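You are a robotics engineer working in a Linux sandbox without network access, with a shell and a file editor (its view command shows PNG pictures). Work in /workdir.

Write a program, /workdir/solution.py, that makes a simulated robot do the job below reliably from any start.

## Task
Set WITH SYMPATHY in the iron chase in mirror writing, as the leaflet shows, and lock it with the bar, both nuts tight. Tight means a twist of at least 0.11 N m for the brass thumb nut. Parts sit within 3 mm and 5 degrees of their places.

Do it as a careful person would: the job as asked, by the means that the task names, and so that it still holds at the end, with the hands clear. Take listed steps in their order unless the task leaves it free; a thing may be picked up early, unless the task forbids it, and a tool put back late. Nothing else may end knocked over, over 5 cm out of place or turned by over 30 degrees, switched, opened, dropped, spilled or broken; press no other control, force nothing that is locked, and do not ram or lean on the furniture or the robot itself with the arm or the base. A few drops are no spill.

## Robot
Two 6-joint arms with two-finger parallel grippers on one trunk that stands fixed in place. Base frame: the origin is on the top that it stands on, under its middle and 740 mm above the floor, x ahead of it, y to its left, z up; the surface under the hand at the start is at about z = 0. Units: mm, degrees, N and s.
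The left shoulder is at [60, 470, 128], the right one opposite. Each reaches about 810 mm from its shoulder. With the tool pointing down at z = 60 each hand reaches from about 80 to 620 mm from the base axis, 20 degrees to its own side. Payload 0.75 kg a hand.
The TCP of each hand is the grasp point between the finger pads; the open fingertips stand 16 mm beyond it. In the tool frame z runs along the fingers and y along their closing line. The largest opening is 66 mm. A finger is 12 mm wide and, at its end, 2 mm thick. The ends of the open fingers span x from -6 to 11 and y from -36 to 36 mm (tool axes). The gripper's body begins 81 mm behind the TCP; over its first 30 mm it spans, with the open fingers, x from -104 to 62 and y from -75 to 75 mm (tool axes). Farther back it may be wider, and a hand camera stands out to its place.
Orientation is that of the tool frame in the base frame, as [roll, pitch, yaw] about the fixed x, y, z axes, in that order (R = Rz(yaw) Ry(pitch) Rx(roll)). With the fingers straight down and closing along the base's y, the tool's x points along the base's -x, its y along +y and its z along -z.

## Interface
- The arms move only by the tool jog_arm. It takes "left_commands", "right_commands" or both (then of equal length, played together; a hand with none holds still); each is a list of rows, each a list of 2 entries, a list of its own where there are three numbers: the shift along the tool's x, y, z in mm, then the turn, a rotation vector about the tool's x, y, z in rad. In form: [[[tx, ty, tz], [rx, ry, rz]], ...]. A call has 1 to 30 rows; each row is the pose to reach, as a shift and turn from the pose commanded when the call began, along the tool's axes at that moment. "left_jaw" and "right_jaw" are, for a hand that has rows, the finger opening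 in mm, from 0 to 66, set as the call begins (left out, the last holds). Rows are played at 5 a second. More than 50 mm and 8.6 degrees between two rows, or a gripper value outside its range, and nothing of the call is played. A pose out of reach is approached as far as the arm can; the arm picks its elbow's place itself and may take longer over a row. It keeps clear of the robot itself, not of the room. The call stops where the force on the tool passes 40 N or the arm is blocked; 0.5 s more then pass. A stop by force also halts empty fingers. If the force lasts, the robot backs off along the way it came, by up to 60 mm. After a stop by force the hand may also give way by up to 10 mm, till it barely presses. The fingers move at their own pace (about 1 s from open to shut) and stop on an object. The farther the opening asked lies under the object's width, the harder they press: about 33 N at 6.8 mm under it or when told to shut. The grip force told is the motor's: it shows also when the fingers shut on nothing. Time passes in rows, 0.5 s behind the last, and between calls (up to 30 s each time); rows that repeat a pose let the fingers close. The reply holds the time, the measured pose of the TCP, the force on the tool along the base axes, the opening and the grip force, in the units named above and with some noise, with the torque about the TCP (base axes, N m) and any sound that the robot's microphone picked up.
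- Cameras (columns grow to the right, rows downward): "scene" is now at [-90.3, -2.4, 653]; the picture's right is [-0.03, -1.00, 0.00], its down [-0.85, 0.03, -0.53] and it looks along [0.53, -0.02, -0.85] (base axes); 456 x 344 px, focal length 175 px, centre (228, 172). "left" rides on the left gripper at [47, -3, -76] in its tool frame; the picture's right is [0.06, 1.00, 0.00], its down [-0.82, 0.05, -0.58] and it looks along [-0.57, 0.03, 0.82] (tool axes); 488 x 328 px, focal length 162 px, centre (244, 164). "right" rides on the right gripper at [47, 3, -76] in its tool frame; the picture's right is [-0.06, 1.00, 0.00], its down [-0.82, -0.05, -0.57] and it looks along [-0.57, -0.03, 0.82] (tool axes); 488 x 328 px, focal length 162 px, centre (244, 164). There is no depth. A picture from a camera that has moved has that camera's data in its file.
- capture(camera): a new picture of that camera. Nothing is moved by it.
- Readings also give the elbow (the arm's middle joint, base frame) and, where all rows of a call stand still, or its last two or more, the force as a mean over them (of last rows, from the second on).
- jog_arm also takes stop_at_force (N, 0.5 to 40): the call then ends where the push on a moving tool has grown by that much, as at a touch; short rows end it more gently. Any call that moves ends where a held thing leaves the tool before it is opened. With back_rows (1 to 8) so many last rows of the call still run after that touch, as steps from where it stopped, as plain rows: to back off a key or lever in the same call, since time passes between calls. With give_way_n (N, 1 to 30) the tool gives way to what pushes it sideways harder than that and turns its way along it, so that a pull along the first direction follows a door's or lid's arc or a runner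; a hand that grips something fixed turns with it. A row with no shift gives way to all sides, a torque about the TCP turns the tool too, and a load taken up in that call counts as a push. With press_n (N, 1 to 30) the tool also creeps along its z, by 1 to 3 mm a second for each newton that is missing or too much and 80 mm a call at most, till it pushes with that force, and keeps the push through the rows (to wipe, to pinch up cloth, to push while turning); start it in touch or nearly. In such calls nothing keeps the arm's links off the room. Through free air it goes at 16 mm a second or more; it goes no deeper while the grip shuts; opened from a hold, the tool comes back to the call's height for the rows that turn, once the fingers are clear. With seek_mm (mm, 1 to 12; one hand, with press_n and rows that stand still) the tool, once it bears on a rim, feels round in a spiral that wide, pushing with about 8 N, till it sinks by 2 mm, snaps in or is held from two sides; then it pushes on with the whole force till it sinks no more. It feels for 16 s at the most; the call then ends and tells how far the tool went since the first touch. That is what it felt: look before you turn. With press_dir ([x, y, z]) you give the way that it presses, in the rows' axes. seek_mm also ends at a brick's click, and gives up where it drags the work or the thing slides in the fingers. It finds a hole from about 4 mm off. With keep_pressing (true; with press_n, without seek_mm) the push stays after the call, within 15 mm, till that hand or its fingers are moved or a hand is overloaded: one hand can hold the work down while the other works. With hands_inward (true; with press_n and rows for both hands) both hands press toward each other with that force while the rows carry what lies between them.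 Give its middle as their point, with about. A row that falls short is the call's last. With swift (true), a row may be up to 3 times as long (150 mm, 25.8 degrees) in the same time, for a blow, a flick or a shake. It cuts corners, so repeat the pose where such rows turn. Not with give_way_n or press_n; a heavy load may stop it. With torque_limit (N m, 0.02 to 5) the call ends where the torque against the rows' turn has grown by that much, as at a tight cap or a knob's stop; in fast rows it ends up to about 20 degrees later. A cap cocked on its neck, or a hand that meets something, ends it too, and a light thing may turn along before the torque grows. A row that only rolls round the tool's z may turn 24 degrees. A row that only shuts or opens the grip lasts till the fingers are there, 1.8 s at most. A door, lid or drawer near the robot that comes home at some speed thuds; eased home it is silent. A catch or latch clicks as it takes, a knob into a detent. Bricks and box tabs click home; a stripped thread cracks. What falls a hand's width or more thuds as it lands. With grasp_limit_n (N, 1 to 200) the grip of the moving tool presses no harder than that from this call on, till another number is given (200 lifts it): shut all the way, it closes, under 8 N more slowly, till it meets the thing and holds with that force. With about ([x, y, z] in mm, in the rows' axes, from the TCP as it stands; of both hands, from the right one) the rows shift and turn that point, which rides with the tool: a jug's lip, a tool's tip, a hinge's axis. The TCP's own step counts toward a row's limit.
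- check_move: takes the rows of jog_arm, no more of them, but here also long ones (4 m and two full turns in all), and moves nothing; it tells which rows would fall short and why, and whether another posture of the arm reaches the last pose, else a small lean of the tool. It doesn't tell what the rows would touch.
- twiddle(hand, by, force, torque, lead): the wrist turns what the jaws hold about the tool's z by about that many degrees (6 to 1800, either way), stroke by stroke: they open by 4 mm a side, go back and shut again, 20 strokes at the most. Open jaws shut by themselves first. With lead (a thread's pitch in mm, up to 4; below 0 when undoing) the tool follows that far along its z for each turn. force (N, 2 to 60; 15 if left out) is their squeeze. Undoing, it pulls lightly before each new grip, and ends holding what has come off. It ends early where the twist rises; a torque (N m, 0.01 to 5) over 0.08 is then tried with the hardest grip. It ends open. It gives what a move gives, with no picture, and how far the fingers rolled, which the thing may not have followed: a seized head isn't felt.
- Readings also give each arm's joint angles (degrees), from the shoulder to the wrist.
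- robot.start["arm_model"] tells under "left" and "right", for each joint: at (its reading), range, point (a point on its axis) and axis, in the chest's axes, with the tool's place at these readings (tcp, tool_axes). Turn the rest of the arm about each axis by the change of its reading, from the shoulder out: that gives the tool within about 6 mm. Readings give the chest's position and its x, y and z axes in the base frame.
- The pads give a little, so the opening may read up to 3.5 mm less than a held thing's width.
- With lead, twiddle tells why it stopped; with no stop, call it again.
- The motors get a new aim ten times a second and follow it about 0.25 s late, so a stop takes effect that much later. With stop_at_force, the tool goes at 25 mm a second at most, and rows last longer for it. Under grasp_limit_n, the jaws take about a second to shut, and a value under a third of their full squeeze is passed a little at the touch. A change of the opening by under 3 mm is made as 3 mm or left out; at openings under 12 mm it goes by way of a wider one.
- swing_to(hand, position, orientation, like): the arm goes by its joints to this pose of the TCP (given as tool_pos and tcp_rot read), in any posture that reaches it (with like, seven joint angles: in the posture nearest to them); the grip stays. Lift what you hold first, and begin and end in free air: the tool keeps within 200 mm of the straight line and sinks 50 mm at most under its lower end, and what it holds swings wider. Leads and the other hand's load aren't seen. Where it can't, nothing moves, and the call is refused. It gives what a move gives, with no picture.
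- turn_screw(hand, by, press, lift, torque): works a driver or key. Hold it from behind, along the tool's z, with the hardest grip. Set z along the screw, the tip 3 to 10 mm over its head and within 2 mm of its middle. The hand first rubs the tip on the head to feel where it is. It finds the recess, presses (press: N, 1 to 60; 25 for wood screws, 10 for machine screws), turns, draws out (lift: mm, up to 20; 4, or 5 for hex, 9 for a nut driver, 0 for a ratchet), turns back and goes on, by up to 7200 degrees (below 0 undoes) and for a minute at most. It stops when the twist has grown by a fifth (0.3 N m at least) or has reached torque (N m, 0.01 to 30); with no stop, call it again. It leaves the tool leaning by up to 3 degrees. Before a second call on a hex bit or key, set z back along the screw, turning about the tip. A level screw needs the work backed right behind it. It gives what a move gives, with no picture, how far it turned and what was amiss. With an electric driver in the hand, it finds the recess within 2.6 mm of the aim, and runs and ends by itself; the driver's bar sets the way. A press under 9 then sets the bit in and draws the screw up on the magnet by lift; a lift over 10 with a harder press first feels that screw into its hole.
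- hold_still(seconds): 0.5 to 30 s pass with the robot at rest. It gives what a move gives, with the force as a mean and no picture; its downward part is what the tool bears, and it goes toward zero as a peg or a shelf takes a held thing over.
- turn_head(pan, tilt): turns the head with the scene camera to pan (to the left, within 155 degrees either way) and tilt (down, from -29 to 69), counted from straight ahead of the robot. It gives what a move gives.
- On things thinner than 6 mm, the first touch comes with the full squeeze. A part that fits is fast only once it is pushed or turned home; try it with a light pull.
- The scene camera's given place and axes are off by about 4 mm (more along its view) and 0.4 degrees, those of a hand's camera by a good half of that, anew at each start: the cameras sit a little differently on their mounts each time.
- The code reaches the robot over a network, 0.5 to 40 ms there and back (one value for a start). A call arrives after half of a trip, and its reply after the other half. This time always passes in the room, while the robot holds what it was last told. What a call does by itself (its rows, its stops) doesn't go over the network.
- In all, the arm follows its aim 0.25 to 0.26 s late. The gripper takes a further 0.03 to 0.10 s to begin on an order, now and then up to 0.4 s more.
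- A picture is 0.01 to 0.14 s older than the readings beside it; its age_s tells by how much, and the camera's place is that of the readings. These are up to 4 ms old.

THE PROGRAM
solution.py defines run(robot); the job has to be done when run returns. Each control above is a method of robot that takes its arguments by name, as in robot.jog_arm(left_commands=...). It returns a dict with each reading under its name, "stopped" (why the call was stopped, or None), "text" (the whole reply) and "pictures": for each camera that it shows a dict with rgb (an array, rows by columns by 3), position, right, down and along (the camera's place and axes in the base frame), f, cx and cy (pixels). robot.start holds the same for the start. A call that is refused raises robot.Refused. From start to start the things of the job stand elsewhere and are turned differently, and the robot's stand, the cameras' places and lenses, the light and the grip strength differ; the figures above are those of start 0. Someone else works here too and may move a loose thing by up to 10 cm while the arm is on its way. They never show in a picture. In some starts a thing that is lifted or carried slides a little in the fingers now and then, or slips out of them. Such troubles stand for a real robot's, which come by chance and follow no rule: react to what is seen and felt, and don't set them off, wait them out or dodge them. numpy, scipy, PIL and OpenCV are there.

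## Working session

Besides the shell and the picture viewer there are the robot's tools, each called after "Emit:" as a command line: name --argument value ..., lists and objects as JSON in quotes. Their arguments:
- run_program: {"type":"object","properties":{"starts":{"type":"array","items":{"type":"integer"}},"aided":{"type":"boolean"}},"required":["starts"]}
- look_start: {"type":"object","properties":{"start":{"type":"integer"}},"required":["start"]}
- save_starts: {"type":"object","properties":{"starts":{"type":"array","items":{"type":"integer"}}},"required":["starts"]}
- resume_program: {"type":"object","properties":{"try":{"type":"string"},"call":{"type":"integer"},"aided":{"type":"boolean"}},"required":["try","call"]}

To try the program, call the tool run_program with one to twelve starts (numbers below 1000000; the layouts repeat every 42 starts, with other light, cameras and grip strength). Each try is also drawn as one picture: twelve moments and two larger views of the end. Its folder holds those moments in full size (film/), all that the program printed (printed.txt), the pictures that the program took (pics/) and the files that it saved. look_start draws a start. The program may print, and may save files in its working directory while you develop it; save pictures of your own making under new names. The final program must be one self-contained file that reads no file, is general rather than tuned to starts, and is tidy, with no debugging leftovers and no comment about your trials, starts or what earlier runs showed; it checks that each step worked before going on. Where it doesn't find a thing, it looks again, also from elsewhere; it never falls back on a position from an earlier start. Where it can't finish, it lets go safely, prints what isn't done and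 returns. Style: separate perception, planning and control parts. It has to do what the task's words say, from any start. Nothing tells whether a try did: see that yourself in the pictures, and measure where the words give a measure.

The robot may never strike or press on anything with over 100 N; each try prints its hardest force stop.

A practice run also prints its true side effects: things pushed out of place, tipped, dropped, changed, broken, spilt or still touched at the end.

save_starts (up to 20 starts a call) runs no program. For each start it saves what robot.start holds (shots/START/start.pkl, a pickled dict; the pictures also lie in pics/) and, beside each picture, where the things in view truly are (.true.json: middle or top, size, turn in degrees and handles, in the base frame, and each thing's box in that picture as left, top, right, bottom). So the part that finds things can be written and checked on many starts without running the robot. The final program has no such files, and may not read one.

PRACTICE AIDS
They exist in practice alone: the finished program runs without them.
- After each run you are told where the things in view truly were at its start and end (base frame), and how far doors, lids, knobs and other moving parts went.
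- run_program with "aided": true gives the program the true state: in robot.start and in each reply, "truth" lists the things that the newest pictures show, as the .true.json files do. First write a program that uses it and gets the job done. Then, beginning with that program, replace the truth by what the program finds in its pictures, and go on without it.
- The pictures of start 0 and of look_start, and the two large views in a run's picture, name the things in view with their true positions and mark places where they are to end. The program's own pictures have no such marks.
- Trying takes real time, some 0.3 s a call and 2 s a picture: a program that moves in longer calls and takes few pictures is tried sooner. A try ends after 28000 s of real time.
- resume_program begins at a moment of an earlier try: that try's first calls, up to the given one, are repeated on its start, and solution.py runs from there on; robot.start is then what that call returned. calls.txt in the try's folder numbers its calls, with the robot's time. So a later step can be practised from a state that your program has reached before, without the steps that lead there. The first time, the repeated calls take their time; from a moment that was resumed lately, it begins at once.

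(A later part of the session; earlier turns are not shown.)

```bash
cd /workdir; cat src/00*.py src/10_geometry.py src/20_shapes.py
```

```text
"""Sets WITH SYMPATHY in the iron chase in mirror writing and locks it with the bar and both nuts.

All places are in the mat's frame: origin on the table under the mat's middle, x away from the robot,
z up; lengths in mm, angles in rad. The file has four parts: shapes, perception, planning and control.
"""
import collections
import functools
import itertools

import cv2
import numpy as np
from scipy import ndimage
from scipy.spatial.transform import Rotation

DEG = np.pi / 180
UP = np.array([0.0, 0.0, 1.0])


# ======================================================================================================
# Shapes
# ======================================================================================================

def rx(a):
    c, s = np.cos(a), np.sin(a)
    return np.array([[1, 0, 0], [0, c, -s], [0, s, c]])


def ry(a):
    c, s = np.cos(a), np.sin(a)
    return np.array([[c, 0, s], [0, 1, 0], [-s, 0, c]])


def rz(a):
    c, s = np.cos(a), np.sin(a)
    return np.array([[c, -s, 0], [s, c, 0], [0, 0, 1]])


def turn(vector):
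    return cv2.Rodrigues(np.array(vector, float))[0]


def turn_vector(rotation):
    return Rotation.from_matrix(rotation).as_rotvec()


def pose(rotation=None, position=(0, 0, 0)):
    result = np.eye(4)
    if rotation is not None:
        result[:3, :3] = rotation
    result[:3, 3] = position
    return result


def shift(x=0.0, y=0.0, z=0.0):
    return pose(position=(x, y, z))


def inverse(frame):
    return pose(frame[:3, :3].T, -frame[:3, :3].T @ frame[:3, 3])


def apply(frame, points):
    return np.asarray(points) @ frame[:3, :3].T + frame[:3, 3]


def nudged(frame, step):
    """The frame shifted by step[:3] and turned about its own origin by step[3:6], in outer axes."""
    return pose(turn(step[3:6]) @ frame[:3, :3], frame[:3, 3] + step[:3])


def difference(frame, other):
    """The step that nudges other into frame."""
    return np.r_[frame[:3, 3] - other[:3, 3], turn_vector(frame[:3, :3] @ other[:3, :3].T)]


def heading(frame):
    return np.arctan2(frame[1, 0], frame[0, 0])


def lean(frame):
    return np.arccos(np.clip(frame[2, 2], -1, 1))


def unit(vectors):
    return vectors / np.maximum(np.linalg.norm(vectors, axis=-1, keepdims=True), 1e-9)


def lattice(*axes):
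    return np.stack(np.meshgrid(*axes, indexing='ij'), -1).reshape(-1, len(axes))


def tool_down(yaw, tilt=0.0):
    """Tool axes with the fingers down and the camera looking along yaw; tilt leans the tips that way."""
    return rz(yaw) @ ry(np.pi - tilt)


MAT_HALF = np.array([139.0, 399.0])
MAT_TOP = 11.0
GRID_PITCH = 20.0

HIDDEN, MAT, PLAIN, STEEL, WOOD, BRASS = range(6)
ANY_TINT, REDDER, YELLOWER, DARKER = np.array([[0, 0, 0], [1, -1, 0], [0.5, 0.5, -1], [-0.3, -0.3, -0.3]])

BLOCK_DEPTH, BLOCK_HEIGHT, GLYPH_HEIGHT = 29.8, 23.0, 2.4
BLOCK_WIDTHS = {'butterfly': 44.4, 'W': 28.9, 'I': 11.7, 'T': 18.9, 'H': 21.9,
                'S': 17.9, 'Y': 20.85, 'M': 27.0, 'P': 19.5, 'A': 22.85}
ROWS = (['butterfly', *'WITH', 'butterfly'], [*'SYMPATHY'])

# The mirrored glyphs as x, y pairs, clockwise, holes counter-clockwise; of a symmetric one the right half.
GLYPHS = {
    'butterfly': ['1.8 5.1 7.5 8.5 12.7 9.9 17.4 10.1 19.7 8.4 18.7 5.7 13.7 1.7 10.4 -2.7 9 -6.9 3 -9.4'],
    'W': ['2.1 12.2 5.7 -3.5 8.9 12.2 12.6 12.2 7.8 -12.2 3.5 -12.2 0.1 4'],
    'I': ['2.7 12.3 2.7 -12.3'],
    'T': ['8 12.5 8 8.4 2 8.4 2 -12.3'],
    'H': ['4.9 2.6 4.9 12.3 9.4 12.3 9.4 -12.3 4.9 -12.3 4.9 -1.8'],
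    'Y': ['0.1 2.6 4.4 12.3 8.8 12.3 2 -2.2 2 -12.3'],
    'M': ['0.1 -5 5.6 12.2 11.7 12.2 11.7 -12.1 7.7 -12.1 7.7 5 1.7 -12.1'],
    'A': ['2.3 12.3 9.9 -12.3 5.6 -12.3 3.9 -6.4', '2.6 -2.1 0.1 6.5'],
    'S': ['-0.5 12.2 3.6 11.4 5.8 8.8 6.4 4.5 4.9 0.7 -2.2 -2.9 -3.6 -5.4 -2.4 -8 0.2 -8.6 2.2 -7.9 3.3 -5.5 7.1 -5.5 '
          '5.4 -10.3 1.3 -12.4 -4 -11.7 -6.7 -8.9 -7.6 -5 -6.1 -0.6 1.3 3.2 2.8 5.5 1.9 7.9 -1.5 8.4 -3.2 5.9 -6.8 5.9 '
          '-4.9 10.7'],
    'P': ['7.9 12.3 7.9 -12.3 3.8 -12.3 3.8 -3.2 -1.5 -3.2 -4.8 -2.3 -7.1 0.5 -7.9 4.6 -7.1 8.7 -4.8 11.5 -1.5 12.3',
          '3.8 8.2 -1.3 8.2 -3.2 6.8 -3.7 4.6 -3.2 2.3 -1.3 0.9 3.8 0.9'],
}

# The chase's x axis points to its closed wall; heights count from its middle.
CHASE_HALF = np.array([65.2, 99.1, 9.3])
CHASE_BACK, CHASE_SIDE, CHASE_FLOOR = 52.6, 86.4, -3.0
STUD_X, STUD_Y, STUD_TOP = -47.5, 55.0, 20.7
STRIP_HALF = np.array([6.75, 85.25, 6.4])
BAR_HALF = np.array([11.0, 85.5, 7.5])
NUT_HALF = np.array([12.8, 12.8, 10.5])


def rectangle(x, y):
    return np.array([[x, y], [x, -y], [-x, -y], [-x, y]])


def circle(radius, sides, centre=(0, 0)):
    angles = np.arange(sides) * 2 * np.pi / sides
    return np.c_[np.sin(angles), np.cos(angles)] * radius / np.cos(np.pi / sides) ** 0.5 + centre


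def edge(start, end, first, second, outward, tint, least=0.02):
    """Samples of an edge that shows where both normals face the eye, with more of the tint on its inner side."""
    length = np.linalg.norm(end - start)
    count = int(np.ceil(length / (2.5 + length / 40))) if length > 1 else 0
    places = (np.arange(count)[:, None] + 0.5) / max(count, 1)
    places = 0.5 + (places - 0.5) * max(1 - 1.5 / (length + 1e-9), 0)
    rest = np.r_[(end - start) / max(count, 1), first, second, outward, tint, least]
    return np.c_[start + (end - start) * places, np.tile(rest, (count, 1))]


def sides_of(polygon):
    corners = np.c_[polygon, np.zeros(len(polygon))]
    ends = np.roll(corners, -1, axis=0)
    normals = unit(np.cross(UP, ends - corners))
    return zip(corners, ends, normals, np.roll(normals, 1, axis=0))


def prism(polygon, low, high, tint, crease=ANY_TINT):
    """The outline and the creases of an upright prism."""
    edges = []
    for start, end, side, before in sides_of(polygon):
        meetings = [(start + high * UP, end + high * UP, UP, side), (start + low * UP, end + low * UP, -UP, side),
                    (start + low * UP, start + high * UP, before, side)]
        for a, b, first, second in meetings:
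            edges += [edge(a, b, first, -second, second, tint, 0), edge(a, b, -first, second, first, tint, 0)]
            if first @ second < 0.5:
                edges.append(edge(a, b, first, second, second, crease, 0.15))
    return edges


def relief(polygon, low, high, tint, up=UP):
    """The outline of a figure that stands out of a face, or lies in it."""
    return [edge(start + height * UP, end + height * UP, up, sign * side, side, tint, 0)
            for start, end, side, _ in sides_of(polygon) for height, sign in ((low, 1), (high, -1))]


class Shape:
    """A part's size, colour class, solid boxes (centre and half size) and edges."""

    def __init__(self, name, half, colour, edges, boxes=None):
        self.name, self.half, self.colour = name, np.array(half, float), colour
        self.boxes = np.array([(np.zeros(3), half)] if boxes is None else boxes, float)
        self.corners = lattice(*[(-1, 1)] * 3) * self.half
        self.edges = np.vstack(edges)


def block_shape(name):
    half = np.array([BLOCK_WIDTHS[name], BLOCK_DEPTH, BLOCK_HEIGHT]) / 2
    shoulder = half[2] - GLYPH_HEIGHT
    outlines = [np.array(text.split(), float).reshape(-1, 2) for text in GLYPHS[name]]
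    outlines = [np.vstack([line, line[::-1] * (-1, 1)]) if line[:, 0].min() > 0 else line for line in outlines]
    edges = prism(rectangle(*half[:2]), -half[2], shoulder, YELLOWER)
    edges += [part for line in outlines for part in relief(line, shoulder, half[2], -YELLOWER)]
    shape = Shape(name, half, WOOD, edges, [(-GLYPH_HEIGHT / 2 * UP, half - GLYPH_HEIGHT / 2 * UP)])
    canvas = np.zeros((32 * 8, 48 * 8), np.float32)
    cv2.fillPoly(canvas, [np.round((line + (24, 16)) * 8 - 0.5).astype(np.int32) for line in outlines], 1)
    shape.ink = cv2.resize(cv2.GaussianBlur(canvas, (0, 0), 10), (48, 32), interpolation=cv2.INTER_AREA).T.ravel()
    return shape


def chase_shape():
    x, y, z = CHASE_HALF
    rim = np.array([[x, y], [x, -y], [-x, -y], [-x, -CHASE_SIDE], [CHASE_BACK, -CHASE_SIDE],
                    [CHASE_BACK, CHASE_SIDE], [-x, CHASE_SIDE], [-x, y]])
    edges = []
    for index, (start, end, side, _) in enumerate(sides_of(rim)):
        outer = index not in (3, 4, 5)
        edges += [edge(start + z * UP, end + z * UP, UP, -side, side, REDDER if outer else ANY_TINT),
                  edge(start + z * UP, end + z * UP, UP, side, side, ANY_TINT, 0.15)]
        foot = -z * UP if outer else CHASE_FLOOR * UP
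        edges.append(edge(start + foot, end + foot, UP, side, side, ANY_TINT, 0.15))
    lip = np.array([[-x, -CHASE_SIDE, CHASE_FLOOR], [-x, CHASE_SIDE, CHASE_FLOOR]])
    edges.append(edge(*lip, UP, UP, np.array([-1, 0, 0]), ANY_TINT))
    wall = (y - CHASE_SIDE) / 2
    boxes = [((0, 0, (CHASE_FLOOR - z) / 2), (x, y, (CHASE_FLOOR + z) / 2)), ((x - wall, 0, 0), (wall, y, z))]
    for sign in (-1, 1):
        boxes += [((0, sign * (y - wall), 0), (x, wall, z)), ((STUD_X, sign * STUD_Y, STUD_TOP - 12), (3, 3, 12))]
    return Shape('chase', CHASE_HALF, STEEL, edges, boxes)


def bar_shape():
    edges = prism(rectangle(*BAR_HALF[:2]), -BAR_HALF[2], BAR_HALF[2], ANY_TINT)
    for sign, face in itertools.product((-1, 1), (-1, 1)):
        edges += relief(circle(3.3, 10, (0, sign * STUD_Y)), face * BAR_HALF[2], face * BAR_HALF[2], DARKER, face * UP)
    return Shape('bar', BAR_HALF, STEEL, edges)


def nut_shape():
    radius, _, top = NUT_HALF
    edges = prism(circle(radius, 24), top - 12, top, YELLOWER, YELLOWER) + relief(circle(3, 10), top, top, DARKER)
    boxes = [((0, 0, top - 6), (0.8 * radius, 0.8 * radius, 6)), ((0, 0, 0), (5, 5, top))]
    return Shape('nut', NUT_HALF, BRASS, edges, boxes)


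BLOCKS = {name: block_shape(name) for name in BLOCK_WIDTHS}
STRIP = Shape('strip', STRIP_HALF, WOOD, prism(rectangle(*STRIP_HALF[:2]), -STRIP_HALF[2], STRIP_HALF[2], REDDER))
CHASE, BAR, NUT = chase_shape(), bar_shape(), nut_shape()

# A finger's outline as the hand camera sees it, in tool axes; y counts from the half opening.
TIP = np.array([3.8, 0.0, 16.1])
FINGER = np.array([[-17.1, 4.5, -28.9], [-1.25, 0.1, 16.1], [8.85, 0.1, 16.1], [8.85, 2.1, 15], [14.5, 14.55, -13],
                   [29, 16, -47.5], [29, 90, -47.5], [-9, 90, -90], [-40, 10, -90]])


def fingers_shape(opening):
    edges = []
    for side in (-1, 1):
        outline = (FINGER + (0, opening / 2, 0)) * (1, side, 1)
        for index, outward in ((0, (0, -side, 0)), (1, (0, -side, 0)), (3, (1, 0, 1))):
            edges.append(edge(*outline[index:index + 2], -UP, -UP, np.array(outward), DARKER))
    return Shape('fingers', np.zeros(3), HIDDEN, edges)


class Part:
    """A thing of the job and its pose."""

    def __init__(self, shape, frame):
        self.shape, self.frame = shape, frame
        self.match = self.gain = self.support = 0.0
        self.views, self.information, self.flat, self.set = [], None, False, False

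    @property
    def centre(self):
        return self.frame[:3, 3]

    def solids(self):
        return [(self.frame @ shift(*centre), half) for centre, half in self.shape.boxes]

    def bottom(self):
        return apply(self.frame, self.shape.corners)[:, 2].min()


MAT_SOLID = (shift(z=MAT_TOP / 2), np.r_[MAT_HALF + 1, MAT_TOP / 2])cat: 'src/00*.py': No such file or directory
```

```bash
cd /workdir; cat src/30_camera.py
```

```text
# ======================================================================================================
# Perception: cameras and the mat
# ======================================================================================================

def reported_pose(picture):
    left, _, right = np.linalg.svd(np.array([picture['right'], picture['down'], picture['along']]).T)
    return pose(left @ right, picture['position'])


class View:
    """A picture with its camera's pose and lens (focal length and centre)."""

    def __init__(self, rgb, frame, lens):
        self.rgb, self.frame, self.lens = rgb, frame, np.array(lens, float)
        smooth = cv2.GaussianBlur(rgb.astype(np.float32), (0, 0), 1.0) + 4
        red, green, blue = np.moveaxis(smooth, -1, 0)
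        self.green = (green > 1.25 * red) & (green > 1.02 * blue) & (green > 25)
        self.pale = (smooth.min(-1) > 0.72 * smooth.max(-1)) & (green > 85)

    def rays(self, pixels):
        flat = (pixels - self.lens[1:]) / self.lens[0]
        return np.concatenate([flat, np.ones(flat.shape[:-1] + (1,))], -1)

    def on_level(self, pixels, height):
        rays = self.rays(pixels) @ self.frame[:3, :3].T
        reach = (height - self.frame[2, 3]) / np.minimum(rays[..., 2], -1e-3)
        return self.frame[:3, 3] + rays * reach[..., None]

    def project(self, points):
        local = (points - self.frame[:3, 3]) @ self.frame[:3, :3]
        return self.lens[1:] + self.lens[0] * local[..., :2] / np.maximum(local[..., 2:], 0.1)

    def colour_cast(self):
        """The gains of red, green and blue that give the mat its true colour; None without enough mat."""
        mat = self.rgb[::3, ::3][self.green[::3, ::3]] + 2.0
        return np.exp([-0.42, 0, -0.21]) / np.median(mat / mat[:, 1:2], axis=0) if len(mat) > 800 else None

    def classify(self, balance, mount, opening):
        """Labels each pixel by its colour, and as hidden where the fingers are."""
        self.balance = balance
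        smooth = (cv2.GaussianBlur(self.rgb.astype(np.float32), (0, 0), 0.8) + 2) * np.float32(balance)
        red, yellow = np.log(smooth[..., 0] / smooth[..., 1]), np.log(smooth[..., 1] / smooth[..., 2])
        warm = red + 0.12 * np.maximum(yellow, 0) > 0.1
        labels = np.where(red < -0.2, MAT, PLAIN).astype(np.uint8)
        corners = self.frame[:3, :3].T @ (np.c_[rectangle(*MAT_HALF - 3), [MAT_TOP] * 4] - self.frame[:3, 3]).T
        rays = self.rays(lattice(np.arange(0.0, labels.shape[1], 4), np.arange(0.0, labels.shape[0], 4)) + 2)
        over_mat = (rays @ np.cross(corners.T, np.roll(corners.T, -1, axis=0)).T > 0).all(1)
        over_mat = cv2.resize(np.uint8(over_mat).reshape(-1, labels.shape[0] // 4).T, labels.shape[::-1])
        labels[(labels == PLAIN) & (over_mat > 0)] = STEEL
        labels[warm] = WOOD
        labels[ndimage.binary_fill_holes(warm) & ~warm & (red > -0.1) & (cv2.blur(np.float32(warm), (21, 21)) > 0.4)] = WOOD
        labels[(red > -0.15) & (yellow > 0.68 - 0.002 * np.maximum(smooth[..., 1] - 160, 0))] = BRASS
        for side in (-1, 1):
            outline = np.int32(self.project(apply(self.frame @ inverse(mount), (FINGER + (0, opening / 2, 0)) * (1, side, 1))))
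            cv2.fillPoly(labels, [outline], HIDDEN)
            cv2.polylines(labels, [outline], True, HIDDEN, 5)
        labels[:2] = labels[-2:] = labels[:, :2] = labels[:, -2:] = HIDDEN
        self.labels, self.yellow = labels, np.int8(np.clip(100 * yellow, -120, 120))
        del self.green, self.pale

    def labels_at(self, points, image=None):
        columns, rows = np.clip(self.project(points), 0, np.array(self.labels.shape[::-1]) - 1).astype(int).T
        return (self.labels if image is None else image)[rows, columns]


def mat_misfit(view, mats, stride):
    """For each mat pose (x, y, yaw): how many pixels are green beside that mat or pale upon it."""
    rows, columns = np.mgrid[0:view.green.shape[0]:stride, 0:view.green.shape[1]:stride].reshape(2, -1)
    points = view.on_level(np.c_[columns, rows] + 0.5, MAT_TOP)
    near = np.linalg.norm(points - view.frame[:3, 3], axis=1) < 2.8 * view.frame[2, 3]
    green, pale = points[near & view.green[rows, columns]], points[near & view.pale[rows, columns]]

    def beyond(some, mat):
        return (np.abs((some[:, :2] - mat[:2]) @ rz(mat[2])[:2, :2]) - MAT_HALF).max(1, initial=-1e3)

    return np.array([(beyond(green, mat) > 1).sum() + (beyond(pale, mat) < -1).sum() for mat in mats])


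def find_mat(picture):
    """The mat's frame in the robot's base frame, from a scene picture; None if it isn't in view."""
    view = View(picture['rgb'], reported_pose(picture), (picture['f'], picture['cx'], picture['cy']))
    solid = cv2.morphologyEx(view.green.astype(np.uint8), cv2.MORPH_OPEN, np.ones((3, 3), np.uint8))
    labels, count = ndimage.label(ndimage.binary_dilation(solid, iterations=4))
    if count == 0:
        return None
    rows, columns = np.nonzero(solid * (labels == np.bincount(labels[solid > 0]).argmax()))
    if len(rows) < 2500:
        return None
    points = view.on_level(np.c_[columns, rows] + 0.5, MAT_TOP)[:, :2]
    corners = cv2.boxPoints(cv2.minAreaRect(points.astype(np.float32)))
    across = min(corners[1] - corners[0], corners[2] - corners[1], key=np.linalg.norm)
    mat = np.r_[corners.mean(0), np.arctan(across[1] / across[0])]
    for step in (32, 16, 8, 4, 2, 2, 1):
        choices = mat + lattice(*[(0, -1, 1)] * 3) * [step / 2, step, step / 800]
        mat = choices[mat_misfit(view, choices, 1).argmin()]
    return pose(rz(mat[2]), (mat[0], mat[1], 0))


class GridFit:
    """Finds a hand camera's pose from the lines printed on the mat."""

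    def __init__(self, view):
        self.view = view
        grey = view.rgb.astype(np.float32) @ np.float32([0.3, 0.5, 0.2])
        grey = np.log(cv2.GaussianBlur(grey, (0, 0), 1.1) + 4)
        gx, gy = cv2.Sobel(grey, -1, 1, 0) / 8, cv2.Sobel(grey, -1, 0, 1) / 8
        xx, yy, xy = (cv2.Sobel(grey, -1, *order) / 4 for order in ((2, 0), (0, 2), (1, 1)))
        ridge = np.maximum(np.hypot((xx - yy) / 2, xy) - (xx + yy) / 2, 0)
        angle = np.arctan2(cv2.GaussianBlur(-xy * ridge, (0, 0), 2),
                           cv2.GaussianBlur((yy - xx) / 2 * ridge, (0, 0), 2)) / 2
        nx, ny = np.cos(angle), np.sin(angle)
        crest = -(xx * nx * nx + 2 * xy * nx * ny + yy * ny * ny)
        offset = (gx * nx + gy * ny) / np.maximum(crest, 1e-6)
        inner = cv2.erode(view.green.astype(np.uint8), np.ones((9, 9), np.uint8))
        crest = (crest * inner * (np.abs(offset) < 0.6))[2:-2, 2:-2]
        rows, columns = np.nonzero(crest > 0.004)
        order = np.argsort(-crest[rows, columns])[:2000]
        self.weight = np.minimum(crest[rows, columns][order] / 0.03, 1)
        at = (rows[order] + 2, columns[order] + 2)
        self.pixels = np.c_[at[1] + offset[at] * nx[at], at[0] + offset[at] * ny[at]] + 0.5
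        self.tangents = np.c_[ny[at], -nx[at]]

    def _marks(self):
        """Each mark's ray, the axis that its line crosses, its place on that axis and its weight."""
        view = self.view
        points = view.on_level(self.pixels, MAT_TOP)
        along = np.abs(unit(view.on_level(self.pixels + self.tangents, MAT_TOP) - points))
        axis = (along[:, 0] > along[:, 1]).astype(int)
        near = np.linalg.norm(points - view.frame[:3, 3], axis=1) < 3.2 * (view.frame[2, 3] - MAT_TOP)
        weight = self.weight * near * (along.max(1) > 0.93)
        return view.rays(self.pixels), axis, points[np.arange(len(axis)), axis], weight

    def search(self, angle, depth):
        """Turns and lifts the camera, within these bounds, till the marks fall on a regular grid."""
        frame = self.view.frame
        rays, axis, _, weight = self._marks()
        rays = unit(rays) @ frame[:3, :3].T
        used = np.nonzero((weight > 0) & (rays[:, 2] < -0.45))[0][:600]
        rays, axis, weight = rays[used].astype(np.float32), axis[used], weight[used].astype(np.float32)
        height = frame[2, 3] - MAT_TOP
        count = int(np.ceil(angle / (np.clip(200 / height, 0.8, 1.4) * DEG)))
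        turns = lattice(*[np.linspace(-angle, angle, 2 * count + 1)] * 3)
        turns = Rotation.from_rotvec(turns[np.linalg.norm(turns, axis=1) <= 1.2 * angle]).as_matrix()
        turned = rays @ turns.astype(np.float32).transpose(0, 2, 1)
        slope = np.where(axis == 0, turned[..., 0], turned[..., 1]) / -turned[..., 2]
        families = np.c_[weight * (axis == 0), weight * (axis == 1)]
        lifts = np.linspace(-depth, depth, 2 * int(np.ceil(depth / 4)) + 1)
        scores = []
        for lift in lifts:
            phase = slope * np.float32((height + lift) * 2 * np.pi / GRID_PITCH)
            scores.append(np.hypot(np.cos(phase) @ families, np.sin(phase) @ families).sum(1))
        i, j = np.unravel_index(np.argmax(scores), (len(lifts), len(turns)))
        self.view.frame = pose(turns[j] @ frame[:3, :3], frame[:3, 3] + lifts[i] * UP)

    def choose_cell(self, expected, spread):
        """Slides the camera onto the grid; the mat's outline and the expected place say which cell."""
        _, axis, place, weight = self._marks()
        wave = -weight * np.exp(2j * np.pi * place / GRID_PITCH)
        slide = np.array([-np.angle(wave[axis == k].sum()) for k in (0, 1)]) * GRID_PITCH / (2 * np.pi)
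        slides = slide + lattice(*[(-GRID_PITCH, 0, GRID_PITCH)] * 2)
        cost = mat_misfit(self.view, np.c_[-slides, np.zeros(len(slides))], 4) / 4
        cost = cost + (((self.view.frame[:2, 3] + slides - expected[:2, 3]) / spread) ** 2).sum(1) / 2
        self.view.frame = shift(*slides[cost.argmin()]) @ self.view.frame

    def refine(self, expected, covariance):
        """Fits the pose. Returns the number of marks that fit and their information on pose and lens."""
        view, prior = self.view, np.linalg.inv(covariance)
        for width in (2.5, 1.5, 1.0, 0.7, 0.5, 0.5):
            rays, axis, place, weight = self._marks()
            rotation, origin, each = view.frame[:3, :3], view.frame[:3, 3], np.arange(len(axis))
            normal = np.zeros_like(rays)
            normal[each, axis] = origin[2] - MAT_TOP
            normal[:, 2] = (np.floor(place / GRID_PITCH) + 0.5) * GRID_PITCH - origin[axis]
            local, outer = normal @ rotation, rays @ rotation.T
            scale = view.lens[0] / np.hypot(local[:, 0], local[:, 1])
            error = scale * (local * rays).sum(1)
            slopes = np.zeros((len(axis), 9))
            slopes[each, axis] = -outer[:, 2]
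            slopes[:, 2] = outer[each, axis]
            slopes[:, 3:6] = np.cross(outer, normal)
            slopes[:, 6:] = -np.c_[(local[:, :2] * rays[:, :2]).sum(1), local[:, :2]] / view.lens[0]
            slopes *= scale[:, None]
            trust = weight / (1 + (error / width) ** 2) ** 2 / 0.6 ** 2
            information = slopes.T @ (slopes * trust[:, None])
            pull = prior @ difference(expected, view.frame) - slopes[:, :6].T @ (trust * error)
            view.frame = nudged(view.frame, np.linalg.solve(information[:6, :6] + prior, pull))
        fitting = (weight > 0) & (np.abs(error) < 0.7)
        share = weight[fitting].sum() / max(weight.sum(), 1e-9)
        count = min((fitting & (axis == 0)).sum(), (fitting & (axis == 1)).sum()) if share > 0.5 else 0
        lens_pull = -slopes[:, 6:].T @ (trust * error)
        return count, information, lens_pull


class Calibration:
    """Learns from hand pictures where an arm's tool and camera truly are for given joint readings."""

    OFFSETS, GAINS, BASE, MOUNT, LENS = slice(0, 6), slice(6, 12), slice(12, 18), slice(18, 24), slice(24, 27)
    SPREAD = np.r_[np.array([1.2, 0.8, 0.8, 3, 2, 2.5]) * DEG, [0.003] * 6, [8, 8, 2], np.array([0.25, 0.25, 0.4]) * DEG,
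                   [2.5] * 3, [0.25 * DEG] * 3, [1.2, 0.7, 0.7]]
    SCATTER = np.diag(np.r_[[0.4] * 3, [0.12 * DEG] * 3] ** 2)

    def __init__(self, chain, base, mount, lens, posture):
        self.chain, self.posture = chain, posture
        self.given_base, self.given_mount, self.given_lens = base @ shift(*chain.shoulder), mount, np.array(lens)
        self.values = np.zeros(len(self.SPREAD))
        self.covariance = np.diag(self.SPREAD ** 2)
        self.sightings, self.finger_sightings, self.casts = [], [], []
        self._unpack()

    def _unpack(self):
        self.shoulder = nudged(self.given_base, self.values[self.BASE])
        self.base = self.shoulder @ shift(*-self.chain.shoulder)
        self.mount = nudged(self.given_mount, self.values[self.MOUNT])
        self.lens = self.given_lens + self.values[self.LENS]

    def _true_joints(self, joints):
        return joints + self.values[self.OFFSETS] + self.values[self.GAINS] * (joints - self.posture)

    def tool(self, joints):
        return self.base @ self.chain.forward(self._true_joints(joints))

    def joints(self, tool):
        """The readings at which the tool truly has this pose."""
        true, gains = self.chain.solve(inverse(self.base) @ tool), self.values[self.GAINS]
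        return (true - self.values[self.OFFSETS] + gains * self.posture) / (1 + gains)

    def _camera(self, joints):
        """The camera's pose, and how it and the lens change with each of the values."""
        tool, axes, pivots = self.chain.links(self._true_joints(joints))
        tool, axes, pivots = self.base @ tool, axes @ self.base[:3, :3].T, apply(self.base, pivots)
        camera = tool @ self.mount
        slopes = np.zeros((9, len(self.values)))
        slopes[:6, self.OFFSETS] = np.c_[np.cross(axes, camera[:3, 3] - pivots), axes].T
        slopes[:6, self.GAINS] = slopes[:6, self.OFFSETS] * (joints - self.posture)
        slopes[:6, self.BASE] = np.eye(6)
        slopes[:3, 15:18] = np.cross(np.eye(3), camera[:3, 3] - self.shoulder[:3, 3]).T
        slopes[:6, self.MOUNT] = np.kron(np.eye(2), tool[:3, :3])
        slopes[6:, self.LENS] = np.eye(3)
        return camera, slopes

    def _solve(self):
        information = np.diag(self.SPREAD ** -2)
        pull = -information @ self.values
        for joints, frame, lens, weight in self.sightings:
            camera, slopes = self._camera(joints)
            error = np.r_[difference(frame, camera), lens - self.lens]
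            weighted = slopes.T @ weight / (1 + error @ weight @ error / 40)
            information, pull = information + weighted @ slopes, pull + weighted @ error
        for fingers, weight in self.finger_sightings:
            seen = self.mount @ fingers
            slopes = np.zeros((6, len(self.values)))
            slopes[:, self.MOUNT] = np.eye(6)
            slopes[:3, 21:24] = np.cross(np.eye(3), seen[:3, 3] - self.mount[:3, 3]).T
            information = information + slopes.T @ weight @ slopes
            pull = pull + slopes.T @ weight @ difference(np.eye(4), seen)
        self.covariance = np.linalg.inv(information)
        self.values = self.values + self.covariance @ pull
        self._unpack()

    def _find_fingers(self, view, opening):
        """Learns how the camera sits on the hand from the outline of the empty fingers."""
        inside = View(view.rgb, self.mount, self.lens)
        inside.labels, inside.balance = np.full(view.rgb.shape[:2], PLAIN), np.ones(3)
        reaches = (2.5, 1.5) if self.finger_sightings else (14, 10, 6, 4, 2.5, 1.5)
        fingers = fit_edges(Part(fingers_shape(opening), np.eye(4)), [inside], [], reaches, [4] * 3 + [0.4 * DEG] * 3)
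        if fingers.match > 0.6:
            scatter = 0.3 * np.linalg.pinv(fingers.information) + np.diag([0.3] * 3 + [0.8 * DEG] * 3) ** 2
            self.finger_sightings.append((inverse(self.mount) @ fingers.frame, np.linalg.inv(scatter)))
            self._solve()

    def _place(self, view, covariance, learn):
        spread, expected = np.sqrt(np.diag(covariance)), view.frame
        grid = GridFit(view)
        if len(grid.pixels) < 100:
            return False
        if spread[3:].max() > 0.3 * DEG:
            grid.search(min(3.5 * spread[3:].max(), 8 * DEG), min(3.5 * spread[2], 24))
        grid.choose_cell(expected, spread[:2] + 1)
        count, information, lens_pull = grid.refine(expected, 4 * covariance)
        error = difference(view.frame, expected)
        if count < 40 or error @ np.linalg.solve(covariance, error) > 70:
            view.frame = expected
            return False
        if learn and count >= 100 and len(self.sightings) < 45:
            measured = np.linalg.inv(information + np.diag([1e-3] * 6 + [0.02] * 3))
            step = measured[:, 6:] @ lens_pull
            measured[:6, :6] += self.SCATTER
            self.sightings.append((view.joints, nudged(view.frame, step), view.lens + step[6:], np.linalg.inv(measured)))
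            for _ in range(6 if len(self.sightings) < 6 else 1):
                self._solve()
        return True

    def locate(self, picture, opening, learn=True):
        """Makes a labelled view of a hand picture, placed by the mat's grid where enough of that is seen."""
        view = View(picture['rgb'], None, self.lens)
        if learn and opening > 45 and len(self.finger_sightings) < 12:
            self._find_fingers(view, opening)
        view.joints = self.chain.solve(reported_pose(picture) @ inverse(self.given_mount))
        view.frame, slopes = self._camera(view.joints)
        view.located = self._place(view, (slopes @ self.covariance @ slopes.T)[:6, :6] + 2 * self.SCATTER, learn)
        self.casts += [cast for cast in [view.colour_cast()] if cast is not None]
        view.classify(np.median(self.casts or [np.ones(3)], axis=0), self.mount, opening)
        return view
```

```bash
cd /workdir; cat src/40_parts.py src/50_chain.py
```

```text
# ======================================================================================================
# Perception: the parts
# ======================================================================================================

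RANDOM = np.random.default_rng(0)
CUBE_TURNS = Rotation.create_group('O').as_matrix().round()


def screened(eye, points, solids):
    """Which of the points lie behind one of the solids, seen from the eye."""
    if not len(solids) or not len(points):
        return np.zeros(len(points), bool)
    frames, halves = np.array([frame for frame, _ in solids]), np.array([half - 0.6 for _, half in solids])[:, None]
    start = (eye - frames[:, None, :3, 3]) @ frames[:, :3, :3]
    pace = 1 / ((points - eye) @ frames[:, :3, :3] + 1e-9)
    first, second = (-halves - start) * pace, (halves - start) * pace
    enter, leave = np.minimum(first, second).max(-1), np.maximum(first, second).min(-1)
    return ((enter < leave) & (enter < 1) & (leave > 0)).any(0)


def views_of(views, points, count):
    """The views that show most of these points, and show them largest."""
    merit = [(view.labels_at(points) != HIDDEN).mean() / np.linalg.norm(points.mean(0) - view.frame[:3, 3]) ** 2
             for view in views]
    return [views[index] for index in np.argsort(merit)[::-1][:count] if merit[index] > 1 / 600 ** 2]


def visible_edges(view, edges, frame, solids):
    toward = unit(apply(inverse(frame), view.frame[:3, 3]) - edges[:, :3])
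    facing = np.minimum((edges[:, 6:9] * toward).sum(1), (edges[:, 9:12] * toward).sum(1))
    edges = edges[facing > edges[:, 18]]
    points = apply(frame, edges[:, :3])
    return edges[(view.labels_at(points) != HIDDEN) & ~screened(view.frame[:3, 3], points, solids)]


def find_edges(view, edges, frame, reach):
    """Searches across each edge's image. Returns the normals, the offsets found, their clarity and weight."""
    points = apply(frame, edges[:, :3])
    pixels = view.project(points)
    along = 10 * (view.project(points + 0.1 * edges[:, 3:6] @ frame[:3, :3].T) - pixels)
    outward = view.project(points + 0.1 * edges[:, 12:15] @ frame[:3, :3].T) - pixels
    tangent = unit(along)
    normal = tangent[:, ::-1] * (1, -1)
    normal *= np.where((normal * outward).sum(1, keepdims=True) < 0, -1, 1)
    offsets = np.arange(-reach - 1.5, reach + 1.6, 0.5)
    profile = 0
    for aside in (-0.8, 0, 0.8):
        at = ((pixels + aside * tangent - 0.5)[:, None] + normal[:, None] * offsets[:, None]).astype(np.float32)
        profile = profile + cv2.remap(view.rgb, at, None, cv2.INTER_CUBIC, borderMode=cv2.BORDER_REPLICATE) / 3
    step = (profile[:, :-4] - profile[:, 4:]) * view.balance
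    size = np.linalg.norm(step, axis=-1)
    clarity = size / np.sqrt(profile[:, 2:-2].mean(-1) + 20)
    peak = (size[:, 1:-1] >= size[:, :-2]) & (size[:, 1:-1] > size[:, 2:])
    tinted = (step[:, 1:-1] * edges[:, None, 15:18]).sum(-1) >= -0.03 * size[:, 1:-1]
    merit = np.sqrt(clarity[:, 1:-1]) * peak * tinted / (1 + (offsets[3:-3] / reach) ** 2)
    each, best = np.arange(len(edges)), merit.argmax(1) + 1
    before, top, after = (size[each, best + k] for k in (-1, 0, 1))
    found = offsets[best + 2] + 0.25 * np.clip((after - before) / np.maximum(2 * top - before - after, 1e-6), -1, 1)
    clarity = np.clip(clarity[each, best] / 1.2, 0, 1) ** 2 * (merit.max(1) > 0)
    return normal, (pixels * normal).sum(1) + found, clarity, np.minimum(np.linalg.norm(along, axis=1) / 3, 1)


def fit_edges(part, views, solids, reaches, spread=(5, 5, 5, 0.2, 0.2, 0.2), axes=np.eye(3)):
    """Moves a part till its edges lie on those in the views; spread tells how far, along and about the axes."""
    start, axes = part.frame, np.kron(np.eye(2), axes)
    prior = axes @ np.diag(np.array(spread, float) ** -2) @ axes.T
    own = part.solids() if len(part.shape.boxes) > 1 else []
    shown = [(view, visible_edges(view, part.shape.edges, start, solids + own)) for view in views]
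    shown = [(view, edges) for view, edges in shown if len(edges)]
    part.match = part.gain = part.support = 0.0
    if not shown:
        return part
    local = np.vstack([edges[:, :3] for _, edges in shown])
    cameras = np.concatenate([np.tile(view.frame, (len(edges), 1, 1)) for view, edges in shown])
    lenses = np.vstack([np.tile(view.lens, (len(edges), 1)) for view, edges in shown])
    for reach in reaches:
        normal, target, clarity, weight = map(np.concatenate, zip(*[
            find_edges(view, edges, part.frame, reach) for view, edges in shown]))
        plane = np.c_[normal * lenses[:, :1], (normal * lenses[:, 1:]).sum(1) - target]
        plane = np.einsum('nij,nj->ni', cameras[:, :3, :3], plane)
        for width in (reach / 2, reach / 3, reach / 4):
            points = apply(part.frame, local)
            sight = points - cameras[:, :3, 3]
            slope = plane / (sight * cameras[:, :3, 2]).sum(1, keepdims=True)
            error, slope = (slope * sight).sum(1), np.c_[slope, np.cross(points - part.centre, slope)]
            trust = weight * clarity / (1 + (error / width) ** 2) ** 2
            information = slope.T @ (slope * trust[:, None])
            pull = prior @ difference(start, part.frame) - slope.T @ (trust * error)
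            part.frame = nudged(part.frame, np.linalg.solve(information + prior, pull))
    matched = weight * clarity / (1 + (error / 0.7) ** 4)
    part.support, part.information = weight.sum(), information
    part.match, part.gain = matched.sum() / (part.support + 3), matched.sum() - 0.4 * part.support
    return part


def box_rotations(boxes):
    tilts = Rotation.from_rotvec(np.c_[boxes[:, 4:6], np.zeros(len(boxes))])
    return (tilts * Rotation.from_rotvec(boxes[:, 3:4] * UP)).as_matrix()


class Silhouettes:
    """Rates boxes (x, y, foot, yaw, two tilts, half size) by the area of one colour that their images cover."""

    SIGNS = lattice(*[(-1, 1)] * 3)
    # Each face's corners, in the order in which they run round it as seen from outside.
    FACES = np.array([[0, 1, 3, 2], [0, 4, 5, 1], [0, 2, 6, 4], [4, 6, 7, 5], [2, 3, 7, 6], [1, 5, 7, 3]])
    EDGES = np.array([pair for pair in itertools.combinations(range(8), 2) if pair[0] ^ pair[1] in (1, 2, 4)])

    def __init__(self, views, worth, place):
        self.views, self.sums = views, []
        for view in views:
            sums = np.cumsum(cv2.GaussianBlur(np.float32(worth)[view.labels], (0, 0), 1), axis=1)
            sums -= sums[:, int(np.clip(view.project(place)[0], 0, sums.shape[1] - 1)), None]
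            sight = place - view.frame[:3, 3]
            self.sums.append(sums * np.float32(150 * (sight @ view.frame[:3, 2]) ** 3 / (sight @ sight) / view.lens[0] ** 2))
        rounds = [set(zip(face, np.roll(face, -1))) for face in self.FACES]
        self.sense = np.array([[((b, a) in sides) - ((a, b) in sides) for a, b in self.EDGES] for sides in rounds])

    def rate(self, boxes):
        rotations, halves = box_rotations(boxes), boxes[:, 6:]
        centres = boxes[:, :3] + (np.abs(rotations[:, 2]) * halves).sum(1, keepdims=True) * UP
        corners = centres[:, None] + (self.SIGNS * halves[:, None]) @ rotations.transpose(0, 2, 1)
        count = 6 if halves.max() < 30 else 16
        places, total = ((np.arange(count) + 0.5) / count)[:, None], 0
        for view, sums in zip(self.views, self.sums):
            eye = np.einsum('nj,nji->ni', view.frame[:3, 3] - centres, rotations)
            outline = np.c_[eye < -halves, eye > halves] @ self.sense
            pixels = view.project(corners)
            start, run = pixels[:, self.EDGES[:, 0]], pixels[:, self.EDGES[:, 1]] - pixels[:, self.EDGES[:, 0]]
            at = np.clip(start[:, :, None] + run[:, :, None] * places - (1, 0.5), -9, 999).astype(np.float32)
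            values = cv2.remap(sums, at.reshape(len(boxes), -1, 2), None, cv2.INTER_LINEAR, borderMode=cv2.BORDER_REPLICATE)
            area = (values.reshape(len(boxes), 12, count).mean(2) * run[..., 1] * outline).sum(1)
            total = total + area * (((corners - view.frame[:3, 3]) @ view.frame[:3, 2]).min(1) > 20)
        return total / len(self.views)

    def search(self, boxes, spread, penalty=lambda boxes: 0, rounds=14):
        for index in range(rounds + 1):
            best = boxes[np.argsort(penalty(boxes) - self.rate(boxes))[:10]]
            steps = RANDOM.normal(size=(110, 9)) * (RANDOM.random((110, 9)) < 0.6) * spread * 0.84 ** index
            boxes = np.vstack([best, best[RANDOM.integers(len(best), size=110)] + steps])
        box = best[:1]
        rotation, half = box_rotations(box)[0], box[0, 6:]
        return pose(rotation, box[0, :3] + np.abs(rotation[2]) @ half * UP), half


def block_misfit(boxes):
    """How far the sizes of boxes are from that of any block."""
    halves = boxes[:, 6:][:, list(itertools.permutations(range(3)))]
    return 4 * ((halves - np.clip(halves, (5.8, 14.9, 10.5), (22.2, 14.9, 11))) ** 2).sum(2).min(1)


def ink_on_face(views, frame, solids):
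    """How much of each square millimetre of a block's glyph face looks inked, and how well it is seen."""
    points = apply(frame, lattice(np.arange(48) - 23.5, np.arange(32) - 15.5, [BLOCK_HEIGHT / 2 - 1]))
    ink, weight = np.zeros((2, len(points)))
    for view in views:
        sight = view.frame[:3, 3] - apply(frame, UP * BLOCK_HEIGHT / 2)
        facing = unit(sight) @ frame[:3, 2]
        if facing > 0.25:
            seen = np.nonzero(view.labels_at(points) == WOOD)[0]
            seen = seen[~screened(view.frame[:3, 3], points[seen], solids)]
            sharpness = (facing * 150 / np.linalg.norm(sight)) ** 2
            ink[seen] += sharpness * np.clip(1 - view.labels_at(points[seen], view.yellow) / 42, 0, 1)
            weight[seen] += sharpness
    return ink / (weight + 1e-9), weight / (weight + 0.3)


def read_block(views, frame, half, solids, count=4):
    """The likeliest blocks to fill a box, by its size and the glyph seen on one of its faces."""
    ranked = []
    for rotation in CUBE_TURNS:
        size, turned = np.abs(rotation.T @ half), frame @ pose(rotation)
        misfits = {shape: 3 * ((size - shape.half + 0.8 * UP) ** 2).sum() for shape in BLOCKS.values()}
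        if min(misfits.values()) < 45:
            turned = turned @ shift(z=0.8)
            ink, weight = ink_on_face(views, turned, solids)
            ranked += [(misfit - weight @ (shape.ink * (2 * ink - shape.ink)) + 0.01 * lean(turned), shape, turned)
                       for shape, misfit in misfits.items()]
    return [Part(shape, turned) for _, shape, turned in sorted(ranked, key=lambda entry: entry[0])[:count]]


def occupancy(views, points, colours):
    """For each point, the share of its views that show each of the colours there, and how many views it has."""
    votes, seen = np.zeros((len(colours), len(points))), np.zeros(len(points))
    for view in views:
        sight = view.frame[:3, 3] - points
        steep = np.nonzero(sight[:, 2] > 0.5 * np.linalg.norm(sight, axis=1))[0]
        labels = view.labels_at(points[steep])
        seen[steep] += labels != HIDDEN
        votes[:, steep] += labels == np.array(colours)[:, None]
    return votes / np.maximum(seen, 1), seen


def footprint_fits(cells, half, pitch):
    """For each cell, how well a part's footprint there fits the occupied cells, and at which yaw."""
    reach = int(np.hypot(*half[:2]) / pitch) + 3
    offsets = lattice(*[np.arange(-reach, reach + 1) * pitch] * 2)
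    yaws = np.arange(0, np.pi, 4 * DEG) if half.max() > 30 else [0]
    fits = []
    for yaw in yaws:
        beyond = (np.abs(offsets @ rz(yaw)[:2, :2]) - half[:2]).max(1).reshape(2 * reach + 1, -1)
        inside, around = beyond <= 0, (beyond > 4) & (beyond < 12)
        kernel = inside / inside.sum() - (0.7 if half.max() > 30 else 0.3) * around / around.sum()
        fits.append(cv2.filter2D(cells, -1, np.float32(kernel), borderType=cv2.BORDER_CONSTANT))
    return np.max(fits, 0), np.array(yaws)[np.argmax(fits, 0)]


class Bench:
    """The parts as last seen."""

    PITCH = 4.0
    WORTH = {WOOD: (0, -1, -1, -1, 1, -0.3), BRASS: (0, -0.6, -1, -1, -0.2, 1), STEEL: (0, -1, 0, 1, 0, 0)}

    def __init__(self):
        self.parts = []

    def named(self, name):
        return [part for part in self.parts if part.shape.name == name]

    def solids(self, centre, radius, but=None):
        near = [part for part in self.parts if part is not but
                and np.linalg.norm(part.centre - centre) < radius + np.linalg.norm(part.shape.half)]
        return [MAT_SOLID] + [solid for part in near for solid in part.solids()]

    def around(self, part, but=None):
        return self.solids(part.centre, np.linalg.norm(part.shape.half) + 25, but or part)

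    def level(self, places, chase=True):
        """The height of the table, the mat or the chase's floor at these places."""
        height = MAT_TOP * (np.abs(places[..., :2]) < MAT_HALF + 1).all(-1)
        for part in self.named('chase') * chase:
            inside = (np.abs((places[..., :2] - part.centre[:2]) @ part.frame[:2, :2]) < CHASE_HALF[:2]).all(-1)
            height = np.where(inside, part.centre[2] + CHASE_FLOOR, height)
        return height

    def fit(self, part, views, reaches=(4, 2.5, 1.5), but=None):
        """Fits a part to the views: lying flat if it seems to, else freely."""
        solids = self.around(part, but)
        fit_edges(part, views, solids, reaches, (3, 3, 1.5, 0.04, 0.04, 0.2) if part.flat else (4, 4, 4, 0.2, 0.2, 0.2))
        axis = np.abs(part.frame[2, :3]).argmax()
        upright = part.frame[:3, axis] * np.sign(part.frame[2, axis])
        gap = self.level(part.centre, part.shape is not CHASE) + part.shape.half[axis] - part.centre[2]
        part.flat, part.views = False, views
        if np.delete(np.abs(part.frame[2, :3]) * part.shape.half, axis).max() < 2.5 and abs(gap) < 3:
            flat = Part(part.shape, nudged(part.frame, np.r_[gap * UP, np.cross(upright, UP)]))
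            fit_edges(flat, views, solids, (2, 1.5), (3, 3, 1e-3, 1e-5, 1e-5, 0.2))
            if flat.match > 0.85 * part.match:
                part.__dict__.update(flat.__dict__, flat=True, views=views, set=part.set)
        return part

    def best_block(self, views, frame, half, but=None):
        solids = self.solids(frame[:3, 3], 50, but)
        choices = read_block(views, frame, half, solids)
        return max((self.fit(choice, views, but=but) for choice in choices), key=lambda part: part.gain, default=None)

    def _find_block(self, views, place):
        silhouettes = Silhouettes(views, self.WORTH[WOOD], place)
        boxes = np.r_[place[:2], self.level(place), 0, 0, 0, 13, 13, 12] + RANDOM.uniform(-1, 1, (400, 9)) * (
            7, 7, 0, np.pi / 4, 0, 0, 7, 7, 4)
        spread = np.array([3, 3, 0, 0.2, 0, 0, 2, 2, 2])
        found = [self.best_block(views, *silhouettes.search(boxes, spread, block_misfit))]
        for _ in range(2):
            if found[-1] is None or found[-1].match < 0.6:
                boxes[:, 2:6] = RANDOM.uniform(-1, 1, (400, 4)) * (8, np.pi, 0.6, 0.6) + (5, 0, 0, 0)
                spread[2:6] = 3, 0.25, 0.25, 0.25
                found.append(self.best_block(views, *silhouettes.search(boxes, spread, block_misfit, 20)))
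        return max(filter(None, found), key=lambda part: part.gain, default=None)

    def _find_other(self, shape, views, place, yaw):
        box = np.r_[place[:2], self.level(place, shape is not CHASE), yaw, 0, 0, shape.half]
        spread = np.array([3, 3, 0, 0.03, 0, 0, 0, 0, 0])
        if shape is NUT:
            box[2], box[6:] = box[2] + 12, (10, 10, 4.5)
        frame, _ = Silhouettes(views, self.WORTH[shape.colour], place).search(box[None], spread, rounds=8)
        if shape is NUT:
            frame = shift(*frame[:2, 3], box[2] - 12 + NUT_HALF[2])
        frames = [frame, frame @ pose(rz(np.pi))][:2 if shape is CHASE else 1]
        return max((self.fit(Part(shape, frame), views) for frame in frames), key=lambda part: part.gain)

    def discover(self, views, low, high, log=lambda *a: None):
        """Adds the parts that the views show between two corners and that aren't known yet."""
        axes = [np.arange(a, b, self.PITCH) for a, b in zip(low, high)]
        places, size = lattice(*axes, [0.0]), [len(axis) for axis in axes]
        colours, ground = (STEEL, WOOD, BRASS), self.level(places, False)[:, None]
        shares = [occupancy(views, places + (ground + height) * UP, colours) for height in (5, 12, 19)]
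        maps = np.max([np.clip(share * 2 - 1, 0, 1) * np.minimum(seen / 2, 1) for share, seen in shares], 0)
        maps = dict(zip(colours, np.float32(maps)))

        def covered(part, margin):
            local = apply(inverse(part.frame), places + part.centre[2] * UP)
            return (np.abs(local) < part.shape.half + margin).all(1)

        for shape, count in ((CHASE, 1), (BAR, 1), (NUT, 2), (STRIP, 2), (None, 14)):
            cells = maps[shape.colour if shape else WOOD]
            for part in self.parts:
                cells[covered(part, 5) & (part.shape is not CHASE or shape is BAR)] = 0
            fits, yaws = footprint_fits(cells.reshape(size), shape.half if shape else np.ones(3) * 8, self.PITCH)
            fits, yaws = fits.ravel(), yaws.ravel()
            for _ in range(count + 4 if shape else 30):
                index = fits.argmax()
                if fits[index] < 0.35 or shape and len(self.named(shape.name)) >= count:
                    break
                place = places[index] + (ground[index] + 12) * UP
                outline = apply(pose(rz(yaws[index]), place), (shape or NUT).corners)
                chosen = views_of(views, np.vstack([outline, place]), 7)
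                part = chosen and (self._find_other(shape, chosen, place, yaws[index]) if shape
                                   else self._find_block(chosen, place))
                fits[np.linalg.norm(places - places[index], axis=1) < (30 if shape else 12)] = 0
                log(shape and shape.name, place, part)
                if part and part.match > 0.35 and not any(
                        other.shape is not CHASE and (np.abs(apply(inverse(other.frame), part.centre)) < other.shape.half + 3).all()
                        for other in self.parts):
                    self.parts.append(part)
                    fits[covered(part, 7)] = 0


# ======================================================================================================
# Planning
# ======================================================================================================

class Chain:
    """An arm's nominal kinematics: waist, shoulder, elbow, forearm roll, wrist pitch and wrist roll."""

    def __init__(self, model, chest):
        points = np.array(model['point']) + chest
        tool = pose(np.array(model['tool_axes']).T, np.array(model['tcp']) + chest)
        self.shoulder = points[1]
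        self.lengths = np.linalg.norm(np.diff([points[1], points[3], points[5], tool[:3, 3]], axis=0), axis=1)
        self.start = pose(Rotation.from_matrix(tool[:3, :3]).as_matrix(), tool[:3, 3])
        self.limits = np.delete(model['range'], 2, axis=0).T * DEG
        self.limits[:, 1:3] += (self.solve(self.start) - np.delete(model['at'], 2) * DEG)[1:3]

    def links(self, joints):
        """The tool's pose, and each joint's axis and pivot."""
        waist = rz(joints[0])
        upper = waist @ ry(joints[1])
        fore = upper @ ry(joints[2])
        wrist = fore @ rz(joints[3]) @ ry(joints[4])
        elbow = self.shoulder + self.lengths[0] * upper[:, 2]
        centre = elbow + self.lengths[1] * fore[:, 2]
        return (pose(wrist @ rz(joints[5]), centre + self.lengths[2] * wrist[:, 2]),
                np.array([UP, waist[:, 1], waist[:, 1], fore[:, 2], wrist[:, 1], wrist[:, 2]]),
                np.array([self.shoulder, self.shoulder, elbow, centre, centre, centre]))

    def forward(self, joints):
        return self.links(joints)[0]

    def solve(self, tools):
        """The postures for one or many tool poses; not a number where a pose is out of reach."""
        upper, fore, hand = self.lengths
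        x, y, z = np.moveaxis(tools[..., :3, 3] - hand * tools[..., :3, 2] - self.shoulder, -1, 0)
        bend = (x * x + y * y + z * z - upper ** 2 - fore ** 2) / (2 * upper * fore)
        waist, elbow = np.arctan2(y, x), np.arccos(np.where(np.abs(bend) > 1, np.nan, bend))
        shoulder = np.arctan2(np.hypot(x, y), z) - np.arctan2(fore * np.sin(elbow), upper + fore * bend)
        first, second, third = np.moveaxis(tools[..., :3, :3], -2, 0)
        for_waist, for_pitch = waist[..., None], (shoulder + elbow)[..., None]
        ahead = np.cos(for_waist) * first + np.sin(for_waist) * second
        aside = np.cos(for_waist) * second - np.sin(for_waist) * first
        under = np.cos(for_pitch) * ahead - np.sin(for_pitch) * third
        along = np.sin(for_pitch) * ahead + np.cos(for_pitch) * third
        return np.stack([waist, shoulder, elbow, np.arctan2(aside[..., 2], under[..., 2]),
                         np.arccos(np.clip(along[..., 2], -1, 1)), np.arctan2(along[..., 1], -along[..., 0])], -1)

    def slack(self, joints):
        """How far postures are from the joints' limits, a stretched elbow and a straight wrist."""
        low = np.maximum(self.limits[0], np.array([-120, -180, 12, -100, 12, -180]) * DEG)
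        high = np.minimum(self.limits[1], np.array([120, 180, 180, 100, 180, 180]) * DEG)
        return np.nan_to_num(np.minimum(joints - low, high - joints).min(-1), nan=-np.pi)
```

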